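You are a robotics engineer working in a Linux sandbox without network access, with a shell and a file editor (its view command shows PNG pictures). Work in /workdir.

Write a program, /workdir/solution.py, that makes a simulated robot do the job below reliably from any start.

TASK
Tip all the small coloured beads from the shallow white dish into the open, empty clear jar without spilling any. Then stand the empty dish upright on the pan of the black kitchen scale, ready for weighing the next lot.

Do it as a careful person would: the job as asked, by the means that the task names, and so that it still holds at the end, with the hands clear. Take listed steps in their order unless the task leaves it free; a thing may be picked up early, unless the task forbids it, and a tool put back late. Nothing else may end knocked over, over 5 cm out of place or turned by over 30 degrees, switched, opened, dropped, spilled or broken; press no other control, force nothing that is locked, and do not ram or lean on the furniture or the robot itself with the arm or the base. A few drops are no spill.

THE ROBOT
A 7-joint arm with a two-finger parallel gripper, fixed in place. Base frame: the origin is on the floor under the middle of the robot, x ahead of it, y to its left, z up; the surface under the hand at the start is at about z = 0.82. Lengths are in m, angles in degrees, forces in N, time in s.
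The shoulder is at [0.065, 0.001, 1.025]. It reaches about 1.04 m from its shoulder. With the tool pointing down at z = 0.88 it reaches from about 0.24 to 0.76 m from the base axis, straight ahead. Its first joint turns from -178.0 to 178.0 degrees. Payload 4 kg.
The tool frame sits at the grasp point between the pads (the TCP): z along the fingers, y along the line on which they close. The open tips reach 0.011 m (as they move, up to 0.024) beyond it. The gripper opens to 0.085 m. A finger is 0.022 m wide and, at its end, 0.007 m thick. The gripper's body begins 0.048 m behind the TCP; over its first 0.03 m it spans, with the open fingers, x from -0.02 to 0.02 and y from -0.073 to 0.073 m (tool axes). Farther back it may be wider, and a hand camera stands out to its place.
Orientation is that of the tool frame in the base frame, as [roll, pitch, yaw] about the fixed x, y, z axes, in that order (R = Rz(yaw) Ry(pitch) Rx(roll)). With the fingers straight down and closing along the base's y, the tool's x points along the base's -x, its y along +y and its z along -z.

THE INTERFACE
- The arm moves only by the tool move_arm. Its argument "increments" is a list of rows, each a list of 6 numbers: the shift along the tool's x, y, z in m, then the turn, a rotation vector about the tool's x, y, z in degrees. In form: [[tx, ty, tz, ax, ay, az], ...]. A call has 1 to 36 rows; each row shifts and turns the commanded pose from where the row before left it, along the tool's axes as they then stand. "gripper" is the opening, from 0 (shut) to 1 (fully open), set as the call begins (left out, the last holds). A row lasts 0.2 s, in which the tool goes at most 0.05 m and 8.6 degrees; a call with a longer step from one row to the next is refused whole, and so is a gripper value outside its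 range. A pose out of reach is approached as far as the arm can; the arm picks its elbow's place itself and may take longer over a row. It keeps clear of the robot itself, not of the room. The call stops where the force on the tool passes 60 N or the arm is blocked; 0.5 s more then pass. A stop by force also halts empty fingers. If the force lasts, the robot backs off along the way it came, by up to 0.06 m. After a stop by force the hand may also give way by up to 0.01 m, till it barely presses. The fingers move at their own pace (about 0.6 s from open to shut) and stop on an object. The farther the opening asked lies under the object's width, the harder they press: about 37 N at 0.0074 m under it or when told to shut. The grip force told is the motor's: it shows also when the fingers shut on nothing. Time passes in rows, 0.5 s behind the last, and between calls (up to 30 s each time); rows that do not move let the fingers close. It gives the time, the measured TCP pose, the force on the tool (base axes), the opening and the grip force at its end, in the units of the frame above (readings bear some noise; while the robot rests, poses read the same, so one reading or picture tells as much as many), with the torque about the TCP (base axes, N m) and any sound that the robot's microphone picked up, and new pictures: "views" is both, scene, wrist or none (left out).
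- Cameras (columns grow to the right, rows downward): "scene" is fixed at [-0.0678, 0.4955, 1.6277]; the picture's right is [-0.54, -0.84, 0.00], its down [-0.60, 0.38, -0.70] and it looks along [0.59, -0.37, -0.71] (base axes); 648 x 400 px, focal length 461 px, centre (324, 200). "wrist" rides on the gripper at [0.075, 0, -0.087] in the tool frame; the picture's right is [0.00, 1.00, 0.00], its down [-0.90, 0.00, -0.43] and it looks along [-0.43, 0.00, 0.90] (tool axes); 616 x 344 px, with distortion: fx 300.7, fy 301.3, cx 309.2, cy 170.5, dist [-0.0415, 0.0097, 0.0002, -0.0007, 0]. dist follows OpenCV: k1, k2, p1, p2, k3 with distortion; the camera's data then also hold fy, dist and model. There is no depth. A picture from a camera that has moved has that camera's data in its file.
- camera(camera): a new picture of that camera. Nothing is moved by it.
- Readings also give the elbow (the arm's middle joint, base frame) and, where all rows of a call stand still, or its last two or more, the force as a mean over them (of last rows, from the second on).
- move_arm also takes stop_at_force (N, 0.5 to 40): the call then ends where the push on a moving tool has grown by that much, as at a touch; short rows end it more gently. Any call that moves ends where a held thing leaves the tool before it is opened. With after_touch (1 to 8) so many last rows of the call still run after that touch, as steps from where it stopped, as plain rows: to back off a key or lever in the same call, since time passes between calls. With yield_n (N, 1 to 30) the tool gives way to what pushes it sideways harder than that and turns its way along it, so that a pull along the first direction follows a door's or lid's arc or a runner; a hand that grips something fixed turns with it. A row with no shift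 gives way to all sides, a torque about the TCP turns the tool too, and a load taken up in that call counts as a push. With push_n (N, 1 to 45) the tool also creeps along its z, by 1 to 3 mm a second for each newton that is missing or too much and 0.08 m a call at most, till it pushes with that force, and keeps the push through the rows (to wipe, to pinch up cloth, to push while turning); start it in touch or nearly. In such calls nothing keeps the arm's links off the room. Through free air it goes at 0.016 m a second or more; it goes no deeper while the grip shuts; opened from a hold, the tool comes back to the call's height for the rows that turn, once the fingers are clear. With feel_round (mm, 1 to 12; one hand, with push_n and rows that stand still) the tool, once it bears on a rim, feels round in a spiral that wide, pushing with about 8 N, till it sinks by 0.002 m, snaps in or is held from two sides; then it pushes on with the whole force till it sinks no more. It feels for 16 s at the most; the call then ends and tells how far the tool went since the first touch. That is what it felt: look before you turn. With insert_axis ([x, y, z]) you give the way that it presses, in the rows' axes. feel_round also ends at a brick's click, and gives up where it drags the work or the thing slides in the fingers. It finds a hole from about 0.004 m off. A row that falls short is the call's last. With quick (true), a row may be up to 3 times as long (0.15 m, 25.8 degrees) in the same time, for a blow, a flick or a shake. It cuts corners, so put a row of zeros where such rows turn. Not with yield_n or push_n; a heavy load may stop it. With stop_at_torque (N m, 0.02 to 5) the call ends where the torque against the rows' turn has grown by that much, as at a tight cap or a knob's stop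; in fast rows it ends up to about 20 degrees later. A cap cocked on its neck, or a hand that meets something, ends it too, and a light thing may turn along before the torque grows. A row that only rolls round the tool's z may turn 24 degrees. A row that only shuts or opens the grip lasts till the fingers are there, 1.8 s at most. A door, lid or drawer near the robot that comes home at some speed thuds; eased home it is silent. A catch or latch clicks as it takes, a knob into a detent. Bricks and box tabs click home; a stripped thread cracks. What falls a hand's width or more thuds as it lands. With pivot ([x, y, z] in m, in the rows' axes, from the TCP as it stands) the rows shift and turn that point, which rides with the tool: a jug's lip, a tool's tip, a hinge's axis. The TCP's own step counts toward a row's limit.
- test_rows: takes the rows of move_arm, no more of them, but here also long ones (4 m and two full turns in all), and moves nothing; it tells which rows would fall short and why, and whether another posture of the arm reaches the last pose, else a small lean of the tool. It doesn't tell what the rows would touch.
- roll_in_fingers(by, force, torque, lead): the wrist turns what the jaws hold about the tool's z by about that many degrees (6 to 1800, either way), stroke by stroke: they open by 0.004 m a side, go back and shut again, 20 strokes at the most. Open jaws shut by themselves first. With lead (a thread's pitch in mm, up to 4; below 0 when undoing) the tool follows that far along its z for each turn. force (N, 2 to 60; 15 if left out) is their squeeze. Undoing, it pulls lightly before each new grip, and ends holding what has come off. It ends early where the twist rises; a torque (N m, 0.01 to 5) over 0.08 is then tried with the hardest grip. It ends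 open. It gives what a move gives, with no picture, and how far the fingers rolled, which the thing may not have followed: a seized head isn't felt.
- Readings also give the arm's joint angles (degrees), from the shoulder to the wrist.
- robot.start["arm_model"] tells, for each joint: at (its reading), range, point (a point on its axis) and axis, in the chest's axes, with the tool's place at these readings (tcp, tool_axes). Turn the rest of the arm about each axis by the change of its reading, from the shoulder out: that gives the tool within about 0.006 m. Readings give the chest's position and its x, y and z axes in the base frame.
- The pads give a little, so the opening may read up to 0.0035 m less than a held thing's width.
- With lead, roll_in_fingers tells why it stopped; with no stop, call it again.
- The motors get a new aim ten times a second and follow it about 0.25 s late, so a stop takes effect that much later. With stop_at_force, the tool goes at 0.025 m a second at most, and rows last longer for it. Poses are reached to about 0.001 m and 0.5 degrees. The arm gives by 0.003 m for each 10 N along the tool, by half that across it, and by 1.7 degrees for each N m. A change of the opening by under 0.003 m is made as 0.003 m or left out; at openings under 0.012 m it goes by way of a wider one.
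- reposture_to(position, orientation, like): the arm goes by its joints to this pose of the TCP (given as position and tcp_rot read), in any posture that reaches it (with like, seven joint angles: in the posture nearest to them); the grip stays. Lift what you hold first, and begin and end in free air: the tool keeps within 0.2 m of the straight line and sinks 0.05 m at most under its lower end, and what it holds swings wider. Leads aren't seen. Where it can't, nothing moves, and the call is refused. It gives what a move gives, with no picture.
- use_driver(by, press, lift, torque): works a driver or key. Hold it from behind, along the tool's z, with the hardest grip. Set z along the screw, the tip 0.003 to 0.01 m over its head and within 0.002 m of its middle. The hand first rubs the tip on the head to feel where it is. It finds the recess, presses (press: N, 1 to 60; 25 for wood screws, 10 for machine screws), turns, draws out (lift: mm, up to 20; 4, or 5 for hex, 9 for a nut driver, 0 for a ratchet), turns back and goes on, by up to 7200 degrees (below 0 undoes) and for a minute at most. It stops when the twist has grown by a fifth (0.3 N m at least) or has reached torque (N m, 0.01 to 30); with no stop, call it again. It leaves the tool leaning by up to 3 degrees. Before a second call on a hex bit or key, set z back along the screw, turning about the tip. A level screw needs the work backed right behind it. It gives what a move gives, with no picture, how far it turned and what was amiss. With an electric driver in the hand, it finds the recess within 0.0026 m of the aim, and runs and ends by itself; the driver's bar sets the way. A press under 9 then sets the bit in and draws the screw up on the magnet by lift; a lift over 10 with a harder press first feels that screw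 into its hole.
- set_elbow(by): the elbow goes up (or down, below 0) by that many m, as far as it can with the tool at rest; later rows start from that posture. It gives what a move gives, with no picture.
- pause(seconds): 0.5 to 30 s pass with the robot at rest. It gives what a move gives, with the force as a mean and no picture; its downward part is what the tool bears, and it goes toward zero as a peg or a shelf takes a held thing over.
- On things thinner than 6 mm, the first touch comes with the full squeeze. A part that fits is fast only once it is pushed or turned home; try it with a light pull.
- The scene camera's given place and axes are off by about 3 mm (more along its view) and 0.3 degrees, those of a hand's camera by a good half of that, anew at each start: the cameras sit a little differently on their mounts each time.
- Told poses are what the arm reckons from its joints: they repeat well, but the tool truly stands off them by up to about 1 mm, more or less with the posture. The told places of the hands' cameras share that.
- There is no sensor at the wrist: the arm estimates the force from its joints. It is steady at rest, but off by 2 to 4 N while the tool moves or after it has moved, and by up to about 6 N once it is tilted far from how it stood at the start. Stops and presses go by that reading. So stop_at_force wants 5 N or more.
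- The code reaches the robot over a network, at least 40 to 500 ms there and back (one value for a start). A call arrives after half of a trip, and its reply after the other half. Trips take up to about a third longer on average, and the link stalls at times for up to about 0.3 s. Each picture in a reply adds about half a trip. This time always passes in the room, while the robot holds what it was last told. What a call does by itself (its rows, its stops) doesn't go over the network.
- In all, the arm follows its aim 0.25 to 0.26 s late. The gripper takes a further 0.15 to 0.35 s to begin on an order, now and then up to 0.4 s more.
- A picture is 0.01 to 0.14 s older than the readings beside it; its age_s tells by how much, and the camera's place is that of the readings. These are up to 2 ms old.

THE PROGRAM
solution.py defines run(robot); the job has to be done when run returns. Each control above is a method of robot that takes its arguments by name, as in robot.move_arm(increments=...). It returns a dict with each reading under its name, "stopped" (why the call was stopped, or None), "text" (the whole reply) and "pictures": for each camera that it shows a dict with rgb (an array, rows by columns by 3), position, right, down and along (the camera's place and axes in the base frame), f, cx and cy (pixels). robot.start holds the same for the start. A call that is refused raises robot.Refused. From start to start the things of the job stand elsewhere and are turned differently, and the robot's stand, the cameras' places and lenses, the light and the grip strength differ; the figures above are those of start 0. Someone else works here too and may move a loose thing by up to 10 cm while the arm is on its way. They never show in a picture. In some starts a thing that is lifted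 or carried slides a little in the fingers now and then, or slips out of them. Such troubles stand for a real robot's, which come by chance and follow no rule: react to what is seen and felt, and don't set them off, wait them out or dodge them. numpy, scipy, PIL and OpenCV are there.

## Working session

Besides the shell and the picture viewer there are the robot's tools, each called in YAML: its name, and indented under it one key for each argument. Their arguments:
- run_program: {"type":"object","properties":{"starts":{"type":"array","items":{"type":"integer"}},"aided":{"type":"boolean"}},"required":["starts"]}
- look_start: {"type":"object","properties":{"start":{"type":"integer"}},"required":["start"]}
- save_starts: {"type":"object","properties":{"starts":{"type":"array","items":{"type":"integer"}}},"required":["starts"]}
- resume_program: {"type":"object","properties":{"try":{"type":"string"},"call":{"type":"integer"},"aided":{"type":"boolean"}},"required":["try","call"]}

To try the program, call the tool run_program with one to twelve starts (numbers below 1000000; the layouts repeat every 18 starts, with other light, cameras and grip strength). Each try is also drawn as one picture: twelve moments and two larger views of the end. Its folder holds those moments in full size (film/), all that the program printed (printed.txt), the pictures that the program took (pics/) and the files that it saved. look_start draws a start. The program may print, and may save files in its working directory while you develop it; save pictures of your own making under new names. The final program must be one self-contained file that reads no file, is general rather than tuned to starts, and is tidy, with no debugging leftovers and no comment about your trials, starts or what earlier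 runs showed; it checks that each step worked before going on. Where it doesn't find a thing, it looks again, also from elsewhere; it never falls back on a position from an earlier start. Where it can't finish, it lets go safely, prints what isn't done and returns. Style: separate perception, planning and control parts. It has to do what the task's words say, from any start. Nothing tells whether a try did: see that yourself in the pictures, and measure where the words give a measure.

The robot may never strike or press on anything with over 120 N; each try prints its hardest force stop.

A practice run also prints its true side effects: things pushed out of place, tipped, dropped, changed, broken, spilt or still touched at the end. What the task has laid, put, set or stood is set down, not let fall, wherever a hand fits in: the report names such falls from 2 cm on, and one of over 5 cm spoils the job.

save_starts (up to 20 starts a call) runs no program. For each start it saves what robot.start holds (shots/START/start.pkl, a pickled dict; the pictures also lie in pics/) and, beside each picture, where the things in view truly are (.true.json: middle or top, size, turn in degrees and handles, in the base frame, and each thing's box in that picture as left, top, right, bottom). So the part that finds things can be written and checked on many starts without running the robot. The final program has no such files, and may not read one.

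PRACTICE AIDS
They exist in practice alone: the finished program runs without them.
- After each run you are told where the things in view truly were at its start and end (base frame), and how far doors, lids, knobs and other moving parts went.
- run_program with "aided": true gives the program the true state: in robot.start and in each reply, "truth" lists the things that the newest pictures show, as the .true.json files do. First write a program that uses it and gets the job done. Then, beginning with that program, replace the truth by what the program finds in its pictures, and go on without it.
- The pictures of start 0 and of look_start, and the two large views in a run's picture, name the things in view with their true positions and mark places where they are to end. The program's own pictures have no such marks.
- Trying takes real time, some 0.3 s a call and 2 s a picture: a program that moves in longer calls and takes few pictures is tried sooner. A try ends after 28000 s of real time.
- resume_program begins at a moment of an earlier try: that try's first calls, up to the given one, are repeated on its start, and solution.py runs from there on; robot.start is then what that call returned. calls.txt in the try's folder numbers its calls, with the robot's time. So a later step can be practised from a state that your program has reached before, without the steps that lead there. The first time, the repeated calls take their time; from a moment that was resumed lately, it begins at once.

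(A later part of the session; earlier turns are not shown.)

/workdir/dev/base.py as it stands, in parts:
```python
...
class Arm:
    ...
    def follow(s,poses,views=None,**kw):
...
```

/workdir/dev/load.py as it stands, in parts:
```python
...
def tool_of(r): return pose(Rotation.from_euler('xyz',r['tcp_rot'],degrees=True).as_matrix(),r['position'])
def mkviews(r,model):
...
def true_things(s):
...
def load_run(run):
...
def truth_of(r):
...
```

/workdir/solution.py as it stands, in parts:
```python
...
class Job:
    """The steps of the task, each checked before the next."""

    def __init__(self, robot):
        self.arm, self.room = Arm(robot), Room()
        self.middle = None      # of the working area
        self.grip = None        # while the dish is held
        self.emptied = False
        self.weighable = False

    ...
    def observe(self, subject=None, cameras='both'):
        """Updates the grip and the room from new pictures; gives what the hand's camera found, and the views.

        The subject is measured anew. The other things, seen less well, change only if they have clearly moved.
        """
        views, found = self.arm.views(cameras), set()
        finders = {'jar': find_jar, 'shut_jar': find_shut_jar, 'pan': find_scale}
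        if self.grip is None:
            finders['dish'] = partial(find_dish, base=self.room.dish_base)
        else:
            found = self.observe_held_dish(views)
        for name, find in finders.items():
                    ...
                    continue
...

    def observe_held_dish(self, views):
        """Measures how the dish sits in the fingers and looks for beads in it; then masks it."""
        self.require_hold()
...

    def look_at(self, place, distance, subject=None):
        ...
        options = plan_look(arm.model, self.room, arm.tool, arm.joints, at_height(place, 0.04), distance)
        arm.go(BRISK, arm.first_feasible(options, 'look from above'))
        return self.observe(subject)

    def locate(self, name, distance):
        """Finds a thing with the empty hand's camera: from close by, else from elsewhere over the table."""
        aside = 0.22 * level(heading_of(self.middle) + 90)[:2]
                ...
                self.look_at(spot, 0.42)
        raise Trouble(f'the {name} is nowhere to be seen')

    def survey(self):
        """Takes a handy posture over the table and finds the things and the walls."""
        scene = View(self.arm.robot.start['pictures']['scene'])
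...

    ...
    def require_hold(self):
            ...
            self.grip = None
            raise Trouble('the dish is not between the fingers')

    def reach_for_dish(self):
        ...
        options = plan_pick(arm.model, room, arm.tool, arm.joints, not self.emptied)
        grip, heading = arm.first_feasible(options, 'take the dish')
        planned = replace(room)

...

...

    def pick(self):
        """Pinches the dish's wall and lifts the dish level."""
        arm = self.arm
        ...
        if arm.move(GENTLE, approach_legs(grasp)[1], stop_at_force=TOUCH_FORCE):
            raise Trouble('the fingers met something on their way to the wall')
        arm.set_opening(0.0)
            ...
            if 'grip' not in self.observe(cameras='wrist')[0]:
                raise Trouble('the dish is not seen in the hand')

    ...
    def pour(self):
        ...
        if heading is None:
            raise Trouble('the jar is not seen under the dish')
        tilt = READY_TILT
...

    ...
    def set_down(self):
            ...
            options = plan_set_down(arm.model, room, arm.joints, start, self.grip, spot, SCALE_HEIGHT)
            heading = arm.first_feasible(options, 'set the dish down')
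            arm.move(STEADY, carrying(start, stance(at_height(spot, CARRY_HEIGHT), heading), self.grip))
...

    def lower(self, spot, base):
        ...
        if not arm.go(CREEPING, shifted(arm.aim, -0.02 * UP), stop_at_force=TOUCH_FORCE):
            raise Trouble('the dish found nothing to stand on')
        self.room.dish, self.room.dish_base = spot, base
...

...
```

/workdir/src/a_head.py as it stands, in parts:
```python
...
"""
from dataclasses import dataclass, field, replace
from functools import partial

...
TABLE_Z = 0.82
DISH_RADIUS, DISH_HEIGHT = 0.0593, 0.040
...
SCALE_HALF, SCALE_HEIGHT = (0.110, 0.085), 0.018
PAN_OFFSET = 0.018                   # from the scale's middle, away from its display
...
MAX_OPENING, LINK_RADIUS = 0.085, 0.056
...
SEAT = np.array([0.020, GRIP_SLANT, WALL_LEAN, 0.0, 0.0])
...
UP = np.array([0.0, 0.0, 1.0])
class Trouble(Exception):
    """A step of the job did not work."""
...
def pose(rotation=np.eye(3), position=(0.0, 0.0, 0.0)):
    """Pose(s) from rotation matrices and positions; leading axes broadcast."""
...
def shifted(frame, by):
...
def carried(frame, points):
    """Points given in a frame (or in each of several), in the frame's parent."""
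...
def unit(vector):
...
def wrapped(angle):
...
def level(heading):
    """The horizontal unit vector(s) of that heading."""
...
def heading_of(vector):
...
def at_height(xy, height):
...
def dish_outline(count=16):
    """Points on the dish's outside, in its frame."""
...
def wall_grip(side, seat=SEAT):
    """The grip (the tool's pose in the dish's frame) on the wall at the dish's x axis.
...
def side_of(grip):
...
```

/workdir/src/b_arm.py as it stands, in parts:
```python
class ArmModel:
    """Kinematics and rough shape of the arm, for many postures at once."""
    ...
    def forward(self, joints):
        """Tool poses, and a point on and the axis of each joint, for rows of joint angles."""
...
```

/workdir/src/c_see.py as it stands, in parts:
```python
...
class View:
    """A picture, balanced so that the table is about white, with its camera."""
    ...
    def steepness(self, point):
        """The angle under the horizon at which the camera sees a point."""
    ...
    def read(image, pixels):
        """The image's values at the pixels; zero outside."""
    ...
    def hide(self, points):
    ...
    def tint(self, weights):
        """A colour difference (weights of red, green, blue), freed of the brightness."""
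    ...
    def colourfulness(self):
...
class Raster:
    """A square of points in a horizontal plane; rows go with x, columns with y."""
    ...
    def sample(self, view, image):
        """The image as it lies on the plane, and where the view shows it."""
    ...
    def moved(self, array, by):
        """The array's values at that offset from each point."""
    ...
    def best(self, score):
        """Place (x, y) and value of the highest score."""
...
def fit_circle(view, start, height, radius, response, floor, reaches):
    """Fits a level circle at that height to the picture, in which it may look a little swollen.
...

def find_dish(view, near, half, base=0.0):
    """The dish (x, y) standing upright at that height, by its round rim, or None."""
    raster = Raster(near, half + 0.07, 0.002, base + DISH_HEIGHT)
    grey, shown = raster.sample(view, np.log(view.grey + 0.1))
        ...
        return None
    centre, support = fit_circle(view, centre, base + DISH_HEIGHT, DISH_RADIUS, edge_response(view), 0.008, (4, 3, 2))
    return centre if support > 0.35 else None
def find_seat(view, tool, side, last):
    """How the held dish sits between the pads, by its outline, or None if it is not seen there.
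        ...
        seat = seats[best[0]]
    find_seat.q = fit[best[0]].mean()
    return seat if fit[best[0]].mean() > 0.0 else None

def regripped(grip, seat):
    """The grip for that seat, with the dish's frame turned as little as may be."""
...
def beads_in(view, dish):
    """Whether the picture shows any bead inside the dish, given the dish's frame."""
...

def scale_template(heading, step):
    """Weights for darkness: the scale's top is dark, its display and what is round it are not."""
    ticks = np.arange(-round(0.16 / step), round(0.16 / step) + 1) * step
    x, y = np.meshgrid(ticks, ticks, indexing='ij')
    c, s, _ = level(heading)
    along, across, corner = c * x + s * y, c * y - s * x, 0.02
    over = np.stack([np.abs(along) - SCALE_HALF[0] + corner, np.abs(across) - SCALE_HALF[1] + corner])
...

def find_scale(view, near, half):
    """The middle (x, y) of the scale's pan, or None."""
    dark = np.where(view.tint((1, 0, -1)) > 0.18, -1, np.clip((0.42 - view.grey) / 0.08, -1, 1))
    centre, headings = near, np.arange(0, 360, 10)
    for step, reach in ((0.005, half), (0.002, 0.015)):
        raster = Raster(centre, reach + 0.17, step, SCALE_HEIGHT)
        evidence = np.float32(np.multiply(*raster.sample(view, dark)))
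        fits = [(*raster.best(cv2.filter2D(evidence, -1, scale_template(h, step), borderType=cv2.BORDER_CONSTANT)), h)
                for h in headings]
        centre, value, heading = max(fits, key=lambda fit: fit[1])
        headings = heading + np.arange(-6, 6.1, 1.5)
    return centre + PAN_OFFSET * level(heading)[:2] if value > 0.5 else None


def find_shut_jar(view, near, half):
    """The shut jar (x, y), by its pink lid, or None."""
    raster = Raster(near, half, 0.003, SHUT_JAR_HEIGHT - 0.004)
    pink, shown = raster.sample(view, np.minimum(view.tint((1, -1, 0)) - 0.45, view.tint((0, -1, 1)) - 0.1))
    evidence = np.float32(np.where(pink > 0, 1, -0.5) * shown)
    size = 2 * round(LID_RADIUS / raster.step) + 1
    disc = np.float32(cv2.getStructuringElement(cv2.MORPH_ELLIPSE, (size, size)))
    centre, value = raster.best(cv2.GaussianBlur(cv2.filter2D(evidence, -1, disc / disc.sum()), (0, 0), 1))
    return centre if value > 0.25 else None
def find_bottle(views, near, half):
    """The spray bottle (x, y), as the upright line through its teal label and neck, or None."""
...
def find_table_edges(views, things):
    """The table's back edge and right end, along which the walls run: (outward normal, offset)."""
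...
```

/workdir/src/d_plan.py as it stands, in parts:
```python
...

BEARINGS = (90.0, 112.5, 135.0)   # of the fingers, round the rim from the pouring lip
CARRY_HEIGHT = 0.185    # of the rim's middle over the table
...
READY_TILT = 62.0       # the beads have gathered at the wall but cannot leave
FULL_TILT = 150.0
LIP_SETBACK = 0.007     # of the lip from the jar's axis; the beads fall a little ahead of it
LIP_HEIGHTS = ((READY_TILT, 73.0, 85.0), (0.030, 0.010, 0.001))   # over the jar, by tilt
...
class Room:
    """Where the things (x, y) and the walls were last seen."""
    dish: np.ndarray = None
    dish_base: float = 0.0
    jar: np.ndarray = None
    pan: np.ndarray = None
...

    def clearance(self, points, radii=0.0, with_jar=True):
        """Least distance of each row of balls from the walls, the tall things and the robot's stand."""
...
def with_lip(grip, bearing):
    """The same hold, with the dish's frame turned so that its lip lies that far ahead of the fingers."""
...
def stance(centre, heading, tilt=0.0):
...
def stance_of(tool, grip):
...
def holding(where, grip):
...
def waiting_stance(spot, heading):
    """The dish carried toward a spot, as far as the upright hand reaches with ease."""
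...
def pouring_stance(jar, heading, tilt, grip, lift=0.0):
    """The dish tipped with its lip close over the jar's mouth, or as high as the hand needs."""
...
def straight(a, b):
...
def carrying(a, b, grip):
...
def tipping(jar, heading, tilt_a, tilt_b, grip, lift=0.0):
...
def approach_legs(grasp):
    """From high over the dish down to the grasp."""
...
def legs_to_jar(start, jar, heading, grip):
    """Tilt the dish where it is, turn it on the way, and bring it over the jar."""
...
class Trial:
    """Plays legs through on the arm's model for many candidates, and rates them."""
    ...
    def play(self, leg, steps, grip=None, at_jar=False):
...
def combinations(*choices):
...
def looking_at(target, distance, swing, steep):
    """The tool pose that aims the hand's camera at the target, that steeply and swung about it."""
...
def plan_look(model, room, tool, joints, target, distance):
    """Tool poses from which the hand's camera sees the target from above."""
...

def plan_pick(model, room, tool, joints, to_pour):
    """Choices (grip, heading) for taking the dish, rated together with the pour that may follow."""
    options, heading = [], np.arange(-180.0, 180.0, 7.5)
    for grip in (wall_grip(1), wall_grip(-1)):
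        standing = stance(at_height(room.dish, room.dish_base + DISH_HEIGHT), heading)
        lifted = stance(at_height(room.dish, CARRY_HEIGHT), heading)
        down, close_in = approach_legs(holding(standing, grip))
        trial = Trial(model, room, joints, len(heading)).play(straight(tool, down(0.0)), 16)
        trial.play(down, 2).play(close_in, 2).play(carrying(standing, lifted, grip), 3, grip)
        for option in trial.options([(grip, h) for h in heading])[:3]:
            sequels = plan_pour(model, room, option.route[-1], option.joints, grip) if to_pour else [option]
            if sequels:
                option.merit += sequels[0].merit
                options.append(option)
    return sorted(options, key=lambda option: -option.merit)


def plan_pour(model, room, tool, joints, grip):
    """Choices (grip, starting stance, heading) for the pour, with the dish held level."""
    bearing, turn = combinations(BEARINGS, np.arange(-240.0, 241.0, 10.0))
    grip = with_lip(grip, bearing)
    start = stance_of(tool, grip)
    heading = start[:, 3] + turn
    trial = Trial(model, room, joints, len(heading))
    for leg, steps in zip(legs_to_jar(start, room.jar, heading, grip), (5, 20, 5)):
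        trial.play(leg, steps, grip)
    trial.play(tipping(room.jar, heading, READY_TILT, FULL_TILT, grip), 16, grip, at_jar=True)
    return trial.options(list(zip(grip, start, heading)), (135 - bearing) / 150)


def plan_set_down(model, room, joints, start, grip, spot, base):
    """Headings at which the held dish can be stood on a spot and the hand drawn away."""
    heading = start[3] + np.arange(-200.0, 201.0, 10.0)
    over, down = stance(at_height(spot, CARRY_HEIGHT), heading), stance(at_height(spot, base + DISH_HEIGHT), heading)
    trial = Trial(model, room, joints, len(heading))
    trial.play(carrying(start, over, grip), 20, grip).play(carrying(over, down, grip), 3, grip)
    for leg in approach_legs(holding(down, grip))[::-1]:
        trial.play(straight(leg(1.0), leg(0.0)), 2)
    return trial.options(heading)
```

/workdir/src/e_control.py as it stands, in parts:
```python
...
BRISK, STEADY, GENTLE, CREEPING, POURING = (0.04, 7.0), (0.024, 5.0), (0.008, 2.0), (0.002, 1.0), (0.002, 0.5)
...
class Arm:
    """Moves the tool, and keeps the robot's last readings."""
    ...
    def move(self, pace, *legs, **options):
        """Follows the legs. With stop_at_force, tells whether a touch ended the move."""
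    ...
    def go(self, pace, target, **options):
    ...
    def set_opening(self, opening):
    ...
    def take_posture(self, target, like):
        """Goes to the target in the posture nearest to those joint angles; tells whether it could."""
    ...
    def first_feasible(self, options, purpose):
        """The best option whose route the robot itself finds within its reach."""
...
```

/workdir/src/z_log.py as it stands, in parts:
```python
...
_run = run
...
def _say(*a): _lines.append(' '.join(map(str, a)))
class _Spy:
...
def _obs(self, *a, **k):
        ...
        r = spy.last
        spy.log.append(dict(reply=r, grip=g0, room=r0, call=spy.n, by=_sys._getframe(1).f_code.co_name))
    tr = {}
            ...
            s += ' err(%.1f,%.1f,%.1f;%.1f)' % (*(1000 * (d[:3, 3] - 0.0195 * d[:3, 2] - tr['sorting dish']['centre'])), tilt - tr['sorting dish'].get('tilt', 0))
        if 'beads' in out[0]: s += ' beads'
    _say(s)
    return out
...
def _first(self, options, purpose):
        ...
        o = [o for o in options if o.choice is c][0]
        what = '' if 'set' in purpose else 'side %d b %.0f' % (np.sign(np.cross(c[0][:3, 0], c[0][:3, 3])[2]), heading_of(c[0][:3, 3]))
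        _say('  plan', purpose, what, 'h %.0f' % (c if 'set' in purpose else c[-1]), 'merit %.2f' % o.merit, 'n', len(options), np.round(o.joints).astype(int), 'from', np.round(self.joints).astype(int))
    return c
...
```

```bash
cd /workdir && python - <<'EOF'
import re
s=open('src/c_see.py').read()
s=s.replace('''    find_seat.q = fit[best[0]].mean()
    return seat if fit[best[0]].mean() > 0.0 else None''','''    return seat if fit[best[0]].mean() > 1.5 else None''')
s=s.replace('''def scale_template''','''def find_heap(view, dish, base):
    """The heading of the long axis of the heap of beads in the standing dish, or None."""
    raster = Raster(dish, 0.04, 0.001, base + 0.012)
    colour, shown = raster.sample(view, view.colourfulness())
    points = raster.points[..., :2][(colour > 0.16) & shown] - dish
    points = points[np.linalg.norm(points, axis=1) < 0.04]
    if len(points) < 200:
        return None
    points -= points.mean(0)
    axis = np.linalg.eigh(np.cov(points.T))[1][:, 1]
    return heading_of(axis * np.sign(np.sum((points @ axis) ** 3)))


def scale_template''')
a=s.index("def find_scale"); b=s.index("def find_shut_jar")
s=s[:a]+'''def find_scale(view, near, half):
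    """The middle (x, y) of the scale's pan, or None. Of places that fit a part view alike, the near one wins."""
    dark = np.where(view.tint((1, 0, -1)) > 0.18, -1, np.clip((0.42 - view.grey) / 0.08, -1, 1))
    centre, headings = near, np.arange(0, 360, 10)
    for step, reach in ((0.005, half), (0.002, 0.015)):
        raster = Raster(centre, reach + 0.18, step, SCALE_HEIGHT)
        evidence, shown = np.float32(raster.sample(view, dark))
        pull = 0.06 * np.exp(-np.sum((raster.points[..., :2] - near) ** 2, -1) / 0.02 ** 2)

        def fit(heading):
            weights = scale_template(heading, step)
            score, cover = (cv2.filter2D(image, -1, kernel, borderType=cv2.BORDER_CONSTANT)
                            for image, kernel in ((evidence * shown, weights), (shown, np.abs(weights))))
            return *raster.best(score / np.maximum(cover, 0.35) + pull + 0.1 * cover), heading

        centre, value, heading = max(map(fit, headings), key=lambda found: found[1])
        headings = heading + np.arange(-6, 6.1, 1.5)
    find_scale.v = value
    return centre if value > 0.8 else None


'''+s[b:]
s=s.replace('''    """Weights for darkness: the scale's top is dark, its display and what is round it are not."""
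    ticks = np.arange(-round(0.16 / step), round(0.16 / step) + 1) * step''','''    """Weights for darkness about the pan's middle: the scale's top is dark, its display and surroundings are not."""
    ticks = np.arange(-round(0.18 / step), round(0.18 / step) + 1) * step''')
s=s.replace("along, across, corner = c * x + s * y, c * y - s * x, 0.02","along, across, corner = c * x + s * y + PAN_OFFSET, c * y - s * x, 0.02")
open('src/c_see.py','w').write(s)
EOF
cat > dev/r10.py <<'EOF'
exec(open('/workdir/dev/load.py').read())
# scale finder on run pictures, with true and displaced priors
rng=np.random.default_rng(0)
for run in sys.argv[1:]:
    L,M=load_run(run); pan=next(np.array(truth_of(e['reply'])['kitchen scale pan']['top'][:2]) for e in L if 'kitchen scale pan' in truth_of(e['reply']))
    for cam in ('wrist','scene'):
        o=[]
        for i,e in enumerate(L):
            r=e['reply']
            if cam not in r['pictures'] or 8<i<19: continue
            v=mkviews(r,M)[cam]
            if e['grip'] is not None: v.hide(carried(tool_of(r)@np.linalg.inv(e['grip']),1.03*dish_outline(32)))
            if v.steepness(at_height(pan,0.06))<28: continue
            t=''
            for near in (pan,pan+0.06*level(rng.uniform(0,360))[:2]):
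                p=find_scale(v,near,0.14); t+='/%s(%.2f)'%('-' if p is None else '%.0f'%(1000*np.linalg.norm(p-pan)),find_scale.v)
            o.append('%d:%s'%(i,t[1:]))
        print(run[-6:],cam,' '.join(o))
EOF
time python dev/r10.py 008_start0 009_start{2,3,4,5,6,7}
cat > dev/r11.py <<'EOF'
exec(open('/workdir/dev/load.py').read())
for run in sys.argv[1:]:
    L,M=load_run(run); o=[]
    for i in (0,1,2,3):
        r=L[i]['reply']; t=truth_of(r)['sorting dish']; h=find_heap(mkviews(r,M)['wrist'],np.array(t['centre'][:2]),0)
        o.append(None if h is None else round(wrapped(h-t['yaw'])))
    print(run,o)
EOF
python dev/r11.py 008_start0 009_start{2,3,4,5,6,7}
```

```text
start0 wrist 0:3(1.11)/4(1.05) 1:9(0.92)/9(0.87) 5:9(1.07)/9(1.02) 6:-(0.54)/-(0.55) 7:-(0.56)/-(0.35) 8:-(0.53)/-(0.53) 19:-(0.54)/-(0.54) 20:-(0.79)/-(0.73) 21:8(0.93)/7(0.88) 22:-(0.52)/-(0.52) 23:-(0.67)/-(0.67) 24:-(0.52)/-(0.52)
start0 scene 0:8(1.07)/8(1.02) 1:-(0.57)/-(0.57) 2:7(1.06)/8(1.00) 3:7(1.08)/8(1.03) 6:8(1.07)/9(1.02) 7:8(1.10)/9(1.04) 19:8(1.07)/8(1.02) 20:8(1.08)/9(1.03) 22:-(0.67)/-(0.67) 23:-(0.67)/-(0.62) 24:-(0.70)/-(0.70)
start2 wrist 0:0(1.10)/1(1.04) 1:-(0.57)/-(0.52) 6:-(0.59)/-(0.64) 7:-(0.32)/-(0.32) 8:-(0.32)/-(0.32) 19:-(0.37)/-(0.44) 20:-(0.76)/-(0.71) 21:3(0.84)/-(0.79) 22:-(0.68)/-(0.68)
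start2 scene 0:20(1.05)/22(1.03) 1:21(1.04)/22(1.02) 2:20(1.04)/21(1.03) 3:-(0.71)/-(0.54) 6:20(1.05)/21(1.04) 7:20(1.05)/20(1.03) 19:20(1.06)/21(1.04) 20:20(1.06)/21(1.04) 22:-(0.67)/-(0.65)
start3 wrist 0:4(1.11)/2(1.05) 1:4(1.02)/44(0.95) 2:6(1.01)/7(0.95) 5:6(1.01)/7(0.96) 6:-(0.56)/-(0.56) 7:-(0.56)/-(0.55) 8:-(0.54)/-(0.54) 19:-(0.54)/-(0.55) 20:2(1.02)/2(0.97) 21:8(0.90)/9(0.85) 22:-(0.52)/-(0.52)
start3 scene 0:6(1.09)/7(1.03) 1:6(1.09)/7(1.03) 2:6(1.07)/7(1.02) 3:8(1.08)/8(1.03) 6:8(0.99)/7(0.93) 7:5(1.00)/7(0.94) 19:8(0.90)/8(0.85) 20:6(1.08)/7(1.03) 22:-(0.73)/-(0.68)
start4 wrist 0:7(1.10)/7(1.05) 1:-(0.46)/-(0.46) 2:-(0.44)/-(0.44) 5:-(0.35)/-(0.35) 6:-(0.52)/-(0.58) 7:-(0.35)/-(0.35) 8:-(0.35)/-(0.35)
start4 scene 0:4(1.10)/3(1.04) 1:-(0.60)/-(0.55) 2:5(0.99)/4(0.93) 3:4(0.87)/4(0.82) 6:11(0.90)/53(0.88) 7:4(1.10)/3(1.04)
start5 wrist 0:1(1.11)/1(1.05) 1:5(0.98)/7(0.92) 5:8(0.94)/36(0.93) 6:1(1.02)/35(0.96) 7:-(0.55)/-(0.55) 8:-(0.51)/-(0.55) 19:1(1.08)/1(1.02) 20:-(0.70)/-(0.67) 21:16(0.80)/-(0.77) 22:-(0.53)/-(0.58)
start5 scene 0:3(1.11)/3(1.05) 1:3(1.10)/2(1.05) 2:3(1.10)/3(1.04) 3:3(1.10)/4(1.04) 6:4(1.09)/3(1.03) 7:3(1.10)/3(1.04) 19:4(1.09)/3(1.03) 20:3(1.01)/35(0.97) 22:-(0.70)/-(0.65)
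start6 wrist 0:3(1.11)/4(1.05) 1:3(1.03)/4(0.97) 2:9(1.04)/9(0.99) 5:9(1.03)/8(0.98) 6:-(0.59)/-(0.35) 7:-(0.36)/-(0.32) 8:-(0.34)/-(0.34) 19:-(0.52)/-(0.54) 20:-(0.76)/-(0.71) 21:6(0.88)/11(0.83) 22:-(0.58)/-(0.67)
start6 scene 0:2(1.10)/1(1.04) 1:2(1.10)/2(1.04) 2:2(1.10)/1(1.04) 3:2(1.10)/1(1.04) 6:1(0.87)/1(0.80) 7:2(1.08)/2(1.02) 19:0(0.86)/-(0.80) 20:2(1.08)/2(1.02) 22:-(0.71)/-(0.70)
start7 wrist 0:3(1.08)/3(1.03) 1:-(0.46)/-(0.46) 6:-(0.55)/-(0.65) 7:-(0.35)/-(0.35) 8:-(0.35)/-(0.36) 19:-(0.54)/-(0.36) 20:-(0.73)/-(0.68) 21:4(0.86)/4(0.80) 22:-(0.53)/-(0.53)
start7 scene 0:5(1.06)/5(1.00) 1:5(1.06)/5(1.01) 2:5(1.06)/5(1.01) 3:5(1.06)/4(1.01) 6:5(1.07)/4(1.01) 7:5(1.07)/5(1.01) 19:5(1.07)/6(1.01) 20:7(1.00)/7(0.95) 22:-(0.62)/-(0.62)
008_start0 [100, 98, 98, None]
009_start2 [96, 98, 100, None]
009_start3 [99, 97, 98, None]
009_start4 [-112, 97, 98, None]
009_start5 [None, 98, 98, None]
009_start6 [99, 98, 99, None]
009_start7 [-90, 98, 98, None]
real	0m53.518s
user	0m53.279s
sys	0m0.246s
```

```bash
cd /workdir && python - <<'EOF'
s=open('src/d_plan.py').read()
s=s.replace('''    dish: np.ndarray = None
    dish_base: float = 0.0
    jar''','''    dish: np.ndarray = None
    heap: float = None      # heading of the long axis of the beads' heap
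    jar''')
s=s.replace('''    def clearance(self, points''','''    def rim_height(self, spot):
        """Of the dish when it stands there, on the table or on the scale."""
        on_scale = self.pan is not None and np.linalg.norm(spot - self.pan) < 0.10
        return DISH_HEIGHT + SCALE_HEIGHT * on_scale

    def standing(self, spot, heading):
        return stance(at_height(spot, self.rim_height(spot)), heading)

    def crosswise(self, heading):
        """A cost for pouring that way. Along its long axis the heap reaches the lip as a narrow stream."""
        return 0.0 if self.heap is None else 6 * np.sin(np.radians(heading - self.heap - WANT) / 2) ** 2

    def clearance(self, points''')
s=s.replace("LIP_SETBACK = 0.007","WANT = 0.0\nLIP_SETBACK = 0.010")
s=s.replace("BEARINGS = (90.0, 112.5, 135.0) ","BEARINGS = (95.0, 115.0, 135.0) ")
a=s.index("def plan_pick"); 
s=s[:a]+'''def plan_pick(model, room, tool, joints, to_pour):
    """Choices (grip, heading) for taking the dish, rated together with the pour that may follow."""
    options, heading = [], np.arange(-180.0, 180.0, 7.5)
    for grip in (wall_grip(1), wall_grip(-1)):
        standing, lifted = room.standing(room.dish, heading), stance(at_height(room.dish, CARRY_HEIGHT), heading)
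        down, close_in = approach_legs(holding(standing, grip))
        trial = Trial(model, room, joints, len(heading)).play(straight(tool, down(0.0)), 16)
        trial.play(down, 2).play(close_in, 2).play(carrying(standing, lifted, grip), 3, grip)
        choices = [(grip, h) for h in heading]
        if not to_pour:
            options += trial.options(choices)
            continue
        for bearing in BEARINGS:
            crosswise = room.crosswise(stance_of(holding(standing, grip), with_lip(grip, bearing))[:, 3])
            for option in trial.options(choices, crosswise)[:6:2]:
                sequels = plan_pour(model, replace(room, heap=None), option.route[-1], option.joints, grip, [bearing])
                if sequels:
                    option.merit += sequels[0].merit
                    options.append(option)
    return sorted(options, key=lambda option: -option.merit)


def plan_pour(model, room, tool, joints, grip, bearings=BEARINGS):
    """Choices (grip, starting stance, heading) for the pour, with the dish held level."""
    bearing, turn = combinations(bearings, np.arange(-240.0, 241.0, 10.0))
    grip = with_lip(grip, bearing)
    start = stance_of(tool, grip)
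    heading = start[:, 3] + turn
    trial = Trial(model, room, joints, len(heading))
    for leg, steps in zip(legs_to_jar(start, room.jar, heading, grip), (5, 20, 5)):
        trial.play(leg, steps, grip)
    trial.play(tipping(room.jar, heading, READY_TILT, FULL_TILT, grip), 16, grip, at_jar=True)
    return trial.options(list(zip(grip, start, heading)), (135 - bearing) / 150 + room.crosswise(start[:, 3]))


def plan_set_down(model, room, joints, start, grip, spot):
    """Headings at which the held dish can be stood on a spot and the hand drawn away."""
    heading = start[3] + np.arange(-200.0, 201.0, 10.0)
    over, down = stance(at_height(spot, CARRY_HEIGHT), heading), room.standing(spot, heading)
    trial = Trial(model, room, joints, len(heading))
    trial.play(carrying(start, over, grip), 20, grip).play(carrying(over, down, grip), 3, grip)
    for leg in approach_legs(holding(down, grip))[::-1]:
        trial.play(straight(leg(1.0), leg(0.0)), 2)
    return trial.options(heading)
'''
open('src/d_plan.py','w').write(s)

s=open('src/c_see.py').read()
s=s.replace('''def find_dish(view, near, half, base=0.0):
    """The dish (x, y) standing upright at that height, by its round rim, or None."""
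    raster = Raster(near, half + 0.07, 0.002, base + DISH_HEIGHT)''','''def find_dish(view, near, half, height=DISH_HEIGHT):
    """The upright dish (x, y), by its round rim at that height, or None."""
    raster = Raster(near, half + 0.07, 0.002, height)''')
s=s.replace("fit_circle(view, centre, base + DISH_HEIGHT, DISH_RADIUS","fit_circle(view, centre, height, DISH_RADIUS")
s=s.replace('''def find_heap(view, dish, base):''','''def find_heap(view, dish):''')
s=s.replace('''    raster = Raster(dish, 0.04, 0.001, base + 0.012)''','''    raster = Raster(dish, 0.04, 0.001, dish[2] - TABLE_Z - 0.028)''')
s=s.replace("& shown] - dish\n","& shown] - dish[:2]\n")
s=s.replace("    find_scale.v = value\n","")
open('src/c_see.py','w').write(s)
EOF
cat > src/f_job.py <<'EOF'


# =============================================================== the job

APPROACH_OPENING = 0.030
PINCH_OPENINGS = (0.0012, 0.011)   # what the fingers read with the wall between them
LEAST_DEPTH = 0.011                # of the pads on the wall, for a pour
TOUCH_FORCE = 6.0
POUR_STOPS = (72, 82, 90, 96, 102, 108, 114, 121, 129, 138, FULL_TILT)   # tilts at which the aim is checked
DOUBT = {'dish': 0.008, 'jar': 0.008, 'shut_jar': 0.02, 'pan': 0.015}    # of a thing seen in passing
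ATTEMPTS, MAX_POURS, ROUNDS = 4, 3, 8


class Job:
    """The steps of the task, each checked before the next."""

    def __init__(self, robot):
        self.arm, self.room = Arm(robot), Room()
        self.middle = None              # of the working area
        self.grip = self.seat = None    # while the dish is held
        self.surveyed = self.emptied = self.on_pan = False
        self.pours = 0

    # ----------------------------------------------------------- looking

    def observe(self, subject=None, cameras='both'):
        """Updates the grip and the room from new pictures; gives what the hand's camera found, and the views."""
        views = self.arm.views(cameras)
        found = self.observe_standing_dish(views, subject) if self.grip is None else self.observe_held_dish(views)
        for name, find in (('jar', find_jar), ('shut_jar', find_shut_jar), ('pan', find_scale)):
            found |= self.track(name, find, views, subject)
        return found, views

    def track(self, name, find, views, subject):
        """The subject is measured anew. Other things, seen less well, change only if they have clearly moved."""
        last = getattr(self.room, name)
        near, half = (self.middle, 0.6) if last is None else (last, 0.14)
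        for camera in sorted(views, reverse=True):
            place = find(views[camera], near, half) if views[camera].steepness(at_height(near, 0.06)) > 26 else None
            if place is not None:
                doubt = 0.03 if camera == 'scene' else 0.0 if name == subject else DOUBT[name]
                if last is None or np.linalg.norm(place - last) > doubt:
                    setattr(self.room, name, place)
                return {name} if camera == 'wrist' else set()
        return set()

    def observe_standing_dish(self, views, subject):
        """Finds the dish on the table or on the scale and looks at the beads in it; then masks it."""
        room = self.room

        def find(view, near, half):
            for height in (DISH_HEIGHT, DISH_HEIGHT + SCALE_HEIGHT):
                place = find_dish(view, near, half, height)
                if place is not None and room.rim_height(place) == height:
                    return place

        found = self.track('dish', find, views, subject)
        if room.dish is None:
            return found
        centre = room.standing(room.dish, 0.0)[:3]
        if subject in found:
            room.heap = find_heap(views['wrist'], centre)
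        return found | self.look_into_dish(views, pose(position=centre))

    def observe_held_dish(self, views):
        """Measures how the dish sits in the fingers and looks for beads in it; then masks it."""
        self.require_hold()
        seat = find_seat(views['wrist'], self.arm.tool, side_of(self.grip), self.seat)
        if seat is not None:
            self.seat, self.grip = seat, regripped(self.grip, seat)
        found = set() if seat is None else {'grip'}
        return found | self.look_into_dish(views, self.arm.tool @ np.linalg.inv(self.grip))

    @staticmethod
    def look_into_dish(views, dish):
        found = {'beads'} if beads_in(views['wrist'], dish) else set()
        for view in views.values():
            view.hide(carried(dish, 1.03 * dish_outline(32)))
        return found

    def look_at(self, place, distance, subject=None):
        arm = self.arm
        options = plan_look(arm.model, self.room, arm.tool, arm.joints, at_height(place, 0.04), distance)
        arm.go(BRISK, arm.first_feasible(options, 'look from above'))
        return self.observe(subject)

    def locate(self, name, distance):
        """Finds a thing with the empty hand's camera: from close by, else from elsewhere over the table."""
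        aside = 0.22 * level(heading_of(self.middle) + 90)[:2]
        for spot in (self.middle, self.middle + aside, self.middle - aside, None):
            if getattr(self.room, name) is not None:
                found, views = self.look_at(getattr(self.room, name), distance, name)
                if name in found:
                    return found, views
                setattr(self.room, name, None)
            if spot is not None:
                self.look_at(spot, 0.42)
        raise Trouble(f'the {name} is nowhere to be seen')

    def survey(self):
        """Takes a handy posture over the table and finds the things and the walls."""
        if self.middle is None:
            scene = View(self.arm.robot.start['pictures']['scene'])
            aim = (scene.origin + scene.axes[2] * (TABLE_Z - scene.origin[2]) / scene.axes[2, 2])[:2]
            seen = [find(scene, aim, 0.6) for find in (find_jar, find_dish, find_scale)]
            self.middle = 0.53 * unit(np.mean([place for place in seen if place is not None] or [aim], 0))
        self.arm.take_posture(looking_at(at_height(self.middle, 0), 0.5, 0.0, 75.0),
                              (heading_of(self.middle), 0, 0, 90, 0, 60, 0))
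        self.room = Room()
        found, views = self.observe()
        views = list(views.values())
        self.map_surroundings(views)
        for name in ('pan', 'jar'):
            if name not in found:
                views.append(self.locate(name, 0.42)[1]['wrist'])
                self.map_surroundings(views)
        self.surveyed = True

    def map_surroundings(self, views):
        room = self.room
        room.bottle = find_bottle(views, self.middle, 0.7)
        things = [place for place in (room.dish, room.jar, room.pan, room.shut_jar, room.bottle) if place is not None]
        room.walls = find_table_edges(views, things or [self.middle])

    def inspect_dish(self):
        """Looks down into the standing dish: is it empty, and on the pan?"""
        found = self.locate('dish', 0.30)[0]
        self.emptied = self.pours > 0 and 'beads' not in found
        self.on_pan = np.linalg.norm(self.room.dish - self.room.pan) < 0.025

    def moved_since(self, earlier, names):
        pairs = [(getattr(earlier, name), getattr(self.room, name)) for name in names]
        return any(np.linalg.norm(a - b) > 0.015 for a, b in pairs if a is not None and b is not None)

    # ------------------------------------------------------------ taking

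    def require_hold(self):
        if not PINCH_OPENINGS[0] < self.arm.opening < PINCH_OPENINGS[1]:
            self.grip = None
            raise Trouble('the dish is not between the fingers')

    def pick(self):
        """Pinches the dish's wall and lifts the dish level."""
        arm, room = self.arm, self.room
        options = plan_pick(arm.model, room, arm.tool, arm.joints, self.must_pour())
        grip, heading = arm.first_feasible(options, 'take the dish')
        planned = replace(room)

        def legs():
            return approach_legs(holding(room.standing(room.dish, heading), grip))

        for pace, part, opening in ((BRISK, 0.0, MAX_OPENING), (STEADY, 1.0, APPROACH_OPENING)):
            arm.go(pace, legs()[0](part), gripper=opening / MAX_OPENING)
            if 'dish' not in self.observe()[0] or self.moved_since(planned, ('dish', 'jar', 'shut_jar')):
                raise Trouble('things are not where they were')
        if arm.move(GENTLE, legs()[1], stop_at_force=TOUCH_FORCE):
            raise Trouble('the fingers met something on their way to the wall')
        arm.set_opening(0.0)
        self.grip, self.seat, self.on_pan = grip, SEAT, False
        for height, pace in ((room.rim_height(room.dish) + 0.012, GENTLE), (CARRY_HEIGHT, STEADY)):
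            self.require_hold()
            self.hold_level(room.dish, height, pace)
            if 'grip' not in self.observe(cameras='wrist')[0]:
                raise Trouble('the dish is not seen in the hand')

    def hold_level(self, spot, height, pace):
        start = stance_of(self.arm.aim, self.grip)
        self.arm.move(pace, carrying(start, stance(at_height(spot, height), start[3]), self.grip))

    # ----------------------------------------------------------- pouring

    def must_pour(self):
        return not self.emptied and self.pours < MAX_POURS

    def pour(self):
        """Empties the dish into the jar, and starts anew if the jar has moved or beads stay behind."""
        arm, room = self.arm, self.room
        for _ in range(ATTEMPTS):
            options = plan_pour(arm.model, room, arm.aim, arm.joints, self.grip)
            self.grip, start, heading = arm.first_feasible(options, 'pour')
            planned = replace(room)
            arm.move(STEADY, *legs_to_jar(start, room.jar, heading, self.grip)[:2])
            self.observe('jar')
            if self.seat[0] < LEAST_DEPTH:
                raise Trouble('the dish has slid too far in the fingers')
            if not self.moved_since(planned, ('jar', 'shut_jar')):
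                self.pours += self.tip(heading)
            found = self.observe()[0]
            self.emptied = self.pours > 0 and 'beads' not in found
            if not self.must_pour():
                return
            self.hold_level(stance_of(arm.aim, self.grip), CARRY_HEIGHT, STEADY)
            self.observe()
        raise Trouble('the jar is not seen under the dish')

    def tip(self, heading):
        """Tips the dish slowly about its lip over the jar and rights it again; tells whether it went all the way."""
        arm, room = self.arm, self.room
        jar, tilt, planned = room.jar, READY_TILT, replace(room)
        arm.move(STEADY, carrying(stance_of(arm.aim, self.grip), pouring_stance(jar, heading, tilt, self.grip), self.grip))
        try:
            for stop in POUR_STOPS:
                found = self.observe('jar', 'both')[0]
                if self.moved_since(planned, ('jar',)) or tilt < 90 and not {'jar', 'grip'} <= found:
                    return False
                jar = room.jar
                arm.move(POURING if 80 < stop < 140 else CREEPING, tipping(jar, heading, tilt, stop, self.grip))
                tilt = stop
            return True
        finally:
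            self.require_hold()
            tilt = stance_of(arm.aim, self.grip)[4]
            arm.move(STEADY, tipping(jar, heading, tilt, READY_TILT, self.grip, lift=0.01),
                     carrying(pouring_stance(jar, heading, READY_TILT, self.grip, 0.01),
                              waiting_stance(jar, heading), self.grip))

    # ------------------------------------------------------ setting down

    def set_down(self, name):
        """Stands the dish by touch on the pan or at its own former place, and draws the hand away."""
        arm, room = self.arm, self.room
        for _ in range(ATTEMPTS):
            spot, start, planned = getattr(room, name), stance_of(arm.aim, self.grip), replace(room)
            heading = arm.first_feasible(plan_set_down(arm.model, room, arm.joints, start, self.grip, spot),
                                         'set the dish down')
            arm.move(STEADY, carrying(start, stance(at_height(spot, CARRY_HEIGHT), heading), self.grip))
            self.observe()
            if not self.moved_since(planned, ('pan',)):
                self.hold_level(spot, room.rim_height(spot) + 0.03, STEADY)
                self.observe()
            if not self.moved_since(planned, ('pan',)):
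                break
            self.hold_level(spot, CARRY_HEIGHT, STEADY)
        else:
            raise Trouble('the scale does not stay where it was seen')
        self.hold_level(spot, room.rim_height(spot) + 0.009, GENTLE)
        if not arm.go(CREEPING, shifted(arm.aim, -0.02 * UP), stop_at_force=TOUCH_FORCE):
            raise Trouble('the dish found nothing to stand on')
        room.dish, self.grip = spot, None
        arm.set_opening(APPROACH_OPENING)
        down, close_in = approach_legs(arm.aim)
        arm.go(GENTLE, close_in(0.0))
        arm.go(STEADY, down(0.0), gripper=1.0)

    # --------------------------------------------------------- the whole

    def advance(self):
        """Looks what is left to do and does it; tells whether nothing was left."""
        if self.grip is None:
            if not self.surveyed:
                self.survey()
            self.inspect_dish()
            if self.on_pan and not self.must_pour():
                return True
            self.pick()
        if self.must_pour():
            self.pour()
        self.set_down('pan')
        return False

    def recover(self):
        """Stands a held dish down again and raises the open hand, so that the job can be taken up afresh."""
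        arm = self.arm
        for name in ('dish', 'pan'):
            with suppress(Trouble):
                if self.grip is not None:
                    self.require_hold()
                    self.hold_level(stance_of(arm.aim, self.grip), CARRY_HEIGHT, STEADY)
                    self.set_down(name)
        if self.grip is None:
            self.surveyed = False
            with suppress(Trouble):
                if PINCH_OPENINGS[0] < arm.opening < APPROACH_OPENING - 0.005:
                    arm.set_opening(APPROACH_OPENING)
                place = arm.aim[:3, 3]
                if place[2] < TABLE_Z + CARRY_HEIGHT:
                    arm.go(GENTLE, shifted(arm.aim, 0.04 * UP))
                    arm.go(STEADY, shifted(arm.aim, 0.08 * UP), gripper=1.0)
                high = at_height(place * min(1, 0.5 / np.linalg.norm(place[:2])), 0.33)
                arm.go(STEADY, pose(arm.aim[:3, :3], high), gripper=1.0)


def run(robot):
    job = Job(robot)
    for _ in range(ROUNDS):
        try:
            if job.advance():
                break
        except (Trouble, robot.Refused) as trouble:
            print(f'Trouble: {trouble}.')
            job.recover()
    for done, what in ((job.emptied, 'emptying the dish into the jar'), (job.on_pan, 'standing the dish on the pan')):
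        print(f'{"Done" if done else "Not done"}: {what}.')
EOF
sed -i 's/^from functools import partial$//; s/^from dataclasses import/from contextlib import suppress\nfrom dataclasses import/' src/a_head.py; sed -n 1,16p src/a_head.py
```

```text
"""Tip the beads from the dish into the open jar, then stand the dish on the scale.

The dish is pinched by its wall, tipped about its lip over the jar's mouth and
set down on the pan.  Parts: geometry, perception, planning, control, the job.
Lengths are in m and angles in degrees; poses are 4 x 4 matrices.
"""
from contextlib import suppress
from dataclasses import dataclass, field, replace


import cv2
import numpy as np
from scipy import ndimage
from scipy.optimize import least_squares
from scipy.spatial.transform import Rotation
```

```bash
cd /workdir && sed -i '9d' src/a_head.py && cat > dev/q1.py <<'EOF'
exec(open('/workdir/dev/load.py').read())
import os
exec(os.environ.get('SET',''))
oo=Trial.options
def op(self,ch,c=0.):
    r=oo(self,ch,c)
    for o in r:
        k=int(np.argmin(np.abs(self.joints-o.joints).sum(1)+1e-6*self.travel)); o.txt='m%.0f c%.3f h%.3f tr%.0f n%d'%(self.margin[k],self.clearance[k],self.headroom[k],self.travel[k],len(r))
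    return r
Trial.options=op
def room_of(s):
    st=pickle.load(open(f'/workdir/shots/{s}/start.pkl','rb')); M=ArmModel(st); V=mkviews(st,M); T=true_things(s)
    yaw=[x for c in ('scene','wrist') for x in json.load(open(f'/workdir/shots/{s}/pics/000_{c}.true.json'))['things'] if x['name']=='sorting dish'][0]['yaw']
    v=V['scene']; near=(v.origin+v.axes[2]*(TABLE_Z-v.origin[2])/v.axes[2][2])[:2]
    pk=find_shut_jar(v,near,0.6); b=find_bottle(V.values(),near,0.7)
    W=find_table_edges(V.values(),[T['bead jar'],T['sorting dish'],T['kitchen scale pan']]+[x for x in (pk,b) if x is not None])
    return M,Room(T['sorting dish'],yaw+98,T['bead jar'],T['kitchen scale pan'],pk,b,W)
def plan_all(M,room):
    q=np.array([heading_of(room.dish),0,0,90,0,62,0.]); tool=M.forward(q[None])[0][0]
    t0=time.time(); P=plan_pick(M,room,tool,q,True)
    if not P: return 'none'
    o=P[0]; g,h=o.choice; side=side_of(g)
    p=plan_pour(M,room,o.route[-1],o.joints,g)[0]; g2,s2,h2=p.choice
    ws=waiting_stance(room.jar,h2); q=p.joints[None]
    for x in p.route[::-1][:22]: q=M.track(q,x)
    d=plan_set_down(M,room,q[0],ws,g2,room.pan)
    return ' '.join(map(str,('mis %4.0f side %2d h %4.0f'%(wrapped(s2[3]-room.heap),side,h),o.txt,'| b %.0f h %.0f'%(heading_of(g2[:3,3]),h2),p.txt,'|',d and d[0].txt,'%.1fs'%(time.time()-t0))))
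if __name__=='__main__':
    for s in map(int,sys.argv[1:]): print(s,plan_all(*room_of(s)))
EOF
(SET="WANT=0" python dev/q1.py $(seq 0 17) > /tmp/a.txt &  SET="WANT=180" python dev/q1.py $(seq 0 17) > /tmp/b.txt; wait); cat /tmp/a.txt /tmp/b.txt
```

```text
0 mis  -53 side  1 h -105 m3 c0.045 h0.040 tr211 n15 | b 101 h -220 m20 c0.040 h0.041 tr158 n27 | m21 c0.057 h0.058 tr171 n16 2.8s
1 mis   -9 side -1 h   -8 m49 c0.055 h0.040 tr110 n20 | b -141 h -442 m9 c0.036 h0.041 tr345 n14 | m13 c0.048 h0.058 tr88 n15 2.6s
2 mis   11 side -1 h  -22 m13 c0.046 h0.040 tr166 n5 | b -101 h -57 m15 c0.040 h0.041 tr318 n20 | m21 c0.052 h0.058 tr73 n17 2.9s
3 mis   65 side  1 h   82 m33 c0.050 h0.040 tr136 n10 | b 141 h -53 m27 c0.041 h0.041 tr160 n36 | m38 c0.048 h0.058 tr67 n18 2.7s
4 mis  -20 side  1 h   98 m30 c0.019 h0.040 tr121 n16 | b 101 h 142 m16 c0.015 h0.038 tr295 n3 | m46 c0.104 h0.058 tr70 n19 2.9s
5 mis  -30 side -1 h   45 m20 c0.050 h0.040 tr131 n9 | b -141 h -260 m11 c0.035 h0.036 tr185 n16 | m41 c0.048 h0.058 tr117 n14 2.7s
6 mis   -1 side -1 h   22 m26 c0.067 h0.040 tr129 n14 | b -141 h -442 m12 c0.041 h0.041 tr397 n19 | m13 c0.089 h0.058 tr122 n18 2.8s
7 mis  -19 side  1 h   82 m17 c0.022 h0.040 tr132 n16 | b 101 h -83 m17 c0.037 h0.041 tr154 n36 | m9 c0.048 h0.058 tr107 n17 2.8s
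8 mis    0 side -1 h  -30 m21 c0.093 h0.040 tr173 n17 | b -121 h -75 m15 c0.041 h0.041 tr330 n20 | m31 c0.084 h0.058 tr59 n18 2.9s
9 mis    3 side -1 h  -22 m27 c0.068 h0.040 tr142 n21 | b -121 h -437 m13 c0.041 h0.041 tr308 n25 | m33 c0.067 h0.058 tr249 n18 2.9s
10 mis   13 side -1 h  -15 m10 c0.054 h0.040 tr168 n5 | b -101 h -70 m15 c0.040 h0.041 tr369 n17 | m30 c0.048 h0.058 tr264 n18 3.0s
11 mis   -6 side -1 h  -52 m30 c0.054 h0.040 tr138 n8 | b -141 h 93 m35 c0.038 h0.039 tr165 n26 | m43 c0.060 h0.058 tr96 n15 2.8s
12 mis   -5 side  1 h   82 m17 c0.007 h0.040 tr134 n3 | b 101 h -83 m15 c0.024 h0.041 tr170 n21 | m22 c0.048 h0.058 tr72 n11 2.0s
13 mis   -2 side -1 h   30 m30 c0.063 h0.040 tr128 n7 | b -141 h -435 m8 c0.041 h0.041 tr390 n10 | m20 c0.048 h0.058 tr288 n13 2.9s
14 mis  -87 side -1 h    0 m23 c0.043 h0.040 tr138 n8 | b -141 h -425 m11 c0.041 h0.039 tr320 n6 | m16 c0.049 h0.058 tr81 n17 2.5s
15 mis  -26 side  1 h   82 m19 c0.027 h0.040 tr131 n16 | b 121 h -93 m23 c0.040 h0.041 tr167 n38 | m17 c0.048 h0.058 tr266 n11 2.8s
16 mis   11 side -1 h  -30 m39 c0.058 h0.040 tr130 n21 | b -141 h -465 m11 c0.041 h0.041 tr357 n27 | m11 c0.048 h0.058 tr139 n16 2.7s
17 mis  -10 side  1 h  158 m10 c0.049 h0.040 tr221 n16 | b 121 h -88 m21 c0.041 h0.041 tr297 n37 | m22 c0.059 h0.058 tr154 n19 3.0s
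0 mis  159 side  1 h  128 m19 c0.052 h0.040 tr157 n15 | b 121 h -108 m35 c0.041 h0.041 tr289 n34 | m21 c0.062 h0.058 tr225 n15 2.8s
1 mis  178 side  1 h   90 m24 c0.043 h0.040 tr127 n21 | b 141 h -65 m16 c0.041 h0.041 tr193 n14 | m45 c0.048 h0.058 tr68 n16 2.6s
2 mis -115 side  1 h   82 m25 c0.013 h0.040 tr127 n10 | b 141 h -53 m33 c0.041 h0.040 tr139 n29 | m34 c0.051 h0.058 tr66 n17 3.0s
3 mis -162 side -1 h  -15 m19 c0.059 h0.040 tr151 n8 | b -101 h -70 m15 c0.040 h0.041 tr363 n25 | m29 c0.048 h0.058 tr63 n18 2.8s
4 mis  168 side  1 h  -75 m5 c0.093 h0.040 tr211 n16 | b 101 h -220 m18 c0.017 h0.037 tr184 n3 | m27 c0.112 h0.058 tr74 n18 2.9s
5 mis  162 side  1 h  128 m21 c0.022 h0.040 tr150 n15 | b 121 h -98 m19 c0.041 h0.041 tr259 n38 | m29 c0.048 h0.058 tr84 n15 2.8s
6 mis  178 side  1 h  112 m21 c0.056 h0.040 tr150 n15 | b 141 h -53 m28 c0.038 h0.036 tr191 n31 | m47 c0.079 h0.058 tr65 n19 2.9s
7 mis  159 side  1 h  -60 m5 c0.016 h0.040 tr213 n16 | b 141 h -405 m14 c0.041 h0.039 tr286 n19 | m45 c0.048 h0.058 tr70 n15 2.7s
8 mis -138 side  1 h   82 m18 c0.039 h0.040 tr132 n22 | b 141 h -63 m27 c0.006 h0.038 tr148 n22 | m46 c0.065 h0.058 tr63 n18 3.0s
9 mis -158 side  1 h   68 m17 c0.043 h0.040 tr132 n21 | b 141 h -88 m26 c0.041 h0.041 tr164 n24 | m20 c0.055 h0.058 tr151 n13 2.9s
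10 mis -142 side  1 h   60 m16 c0.046 h0.040 tr140 n13 | b 141 h -55 m24 c0.041 h0.041 tr177 n27 | m35 c0.048 h0.058 tr65 n17 2.9s
11 mis -179 side  1 h   45 m38 c0.096 h0.040 tr129 n15 | b 141 h -110 m37 c0.032 h0.041 tr152 n31 | m49 c0.056 h0.058 tr71 n14 2.8s
12 mis  153 side -1 h   30 m38 c0.022 h0.040 tr122 n4 | b -121 h -435 m11 c0.041 h0.041 tr412 n8 | m21 c0.048 h0.058 tr294 n12 2.1s
13 mis  173 side  1 h   75 m22 c0.041 h0.040 tr132 n12 | b 101 h -100 m15 c0.040 h0.041 tr199 n20 | m20 c0.048 h0.058 tr82 n10 2.9s
14 mis -152 side -1 h  -45 m46 c0.029 h0.040 tr106 n8 | b -121 h -70 m12 c0.041 h0.041 tr330 n14 | m22 c0.049 h0.058 tr61 n18 2.5s
15 mis  162 side  1 h  -90 m5 c0.057 h0.040 tr208 n16 | b 121 h -215 m18 c0.041 h0.041 tr199 n25 | m12 c0.048 h0.058 tr76 n7 2.8s
16 mis -139 side  1 h   90 m22 c0.043 h0.040 tr135 n21 | b 141 h -75 m16 c0.041 h0.041 tr193 n25 | m51 c0.048 h0.058 tr69 n18 2.8s
17 mis  -97 side  1 h   90 m32 c0.022 h0.040 tr118 n16 | b 141 h -55 m22 c0.041 h0.037 tr131 n34 | m28 c0.049 h0.058 tr149 n20 3.0s
```

```bash
cd /workdir && python - <<'EOF'
s=open('src/z_log.py').read()
s=s.replace("""        what = '' if 'set' in purpose else 'side %d b %.0f' % (np.sign(np.cross(c[0][:3, 0], c[0][:3, 3])[2]), heading_of(c[0][:3, 3]))
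""","""        what = '' if 'set' in purpose else 'side %d b %.0f' % (side_of(c[0]), heading_of(c[0][:3, 3]))
        if purpose == 'pour' and _jobs[0].room.heap is not None: what += ' mis %.0f' % wrapped(c[1][3] - _jobs[0].room.heap)
""")
s=s.replace("""def run(robot):
    spy = _Spy(robot)
    try: _run(spy)
""","""_jobs = []
_init = Job.__init__
def _newjob(self, robot):
    _init(self, robot); _jobs.append(self)
Job.__init__ = _newjob
_recover = Job.recover
def _rec(self):
    _say('  RECOVER', repr(_sys.exc_info()[1])); _recover(self)
Job.recover = _rec
def run(robot):
    spy = _Spy(robot)
    try:
        _run(spy)
        _jobs[0].look_at(_jobs[0].room.jar, 0.27)
""")
s=s.replace("spy.log.append(dict(reply=r, grip=g0,","spy.log.append(dict(reply=r, grip=self.grip if self.grip is not None else None, seat=self.seat,")
s=s.replace("        if 'beads' in out[0]: s += ' beads'\n","        s += ' seat(%.0f,%.0f)' % (1000 * self.seat[0], self.seat[1])\n    if 'beads' in out[0]: s += ' beads'\n")
open('src/z_log.py','w').write(s)
EOF
cat src/[a-z]_*.py > solution.py && python -c "import solution"
```

```text
(no output)
```

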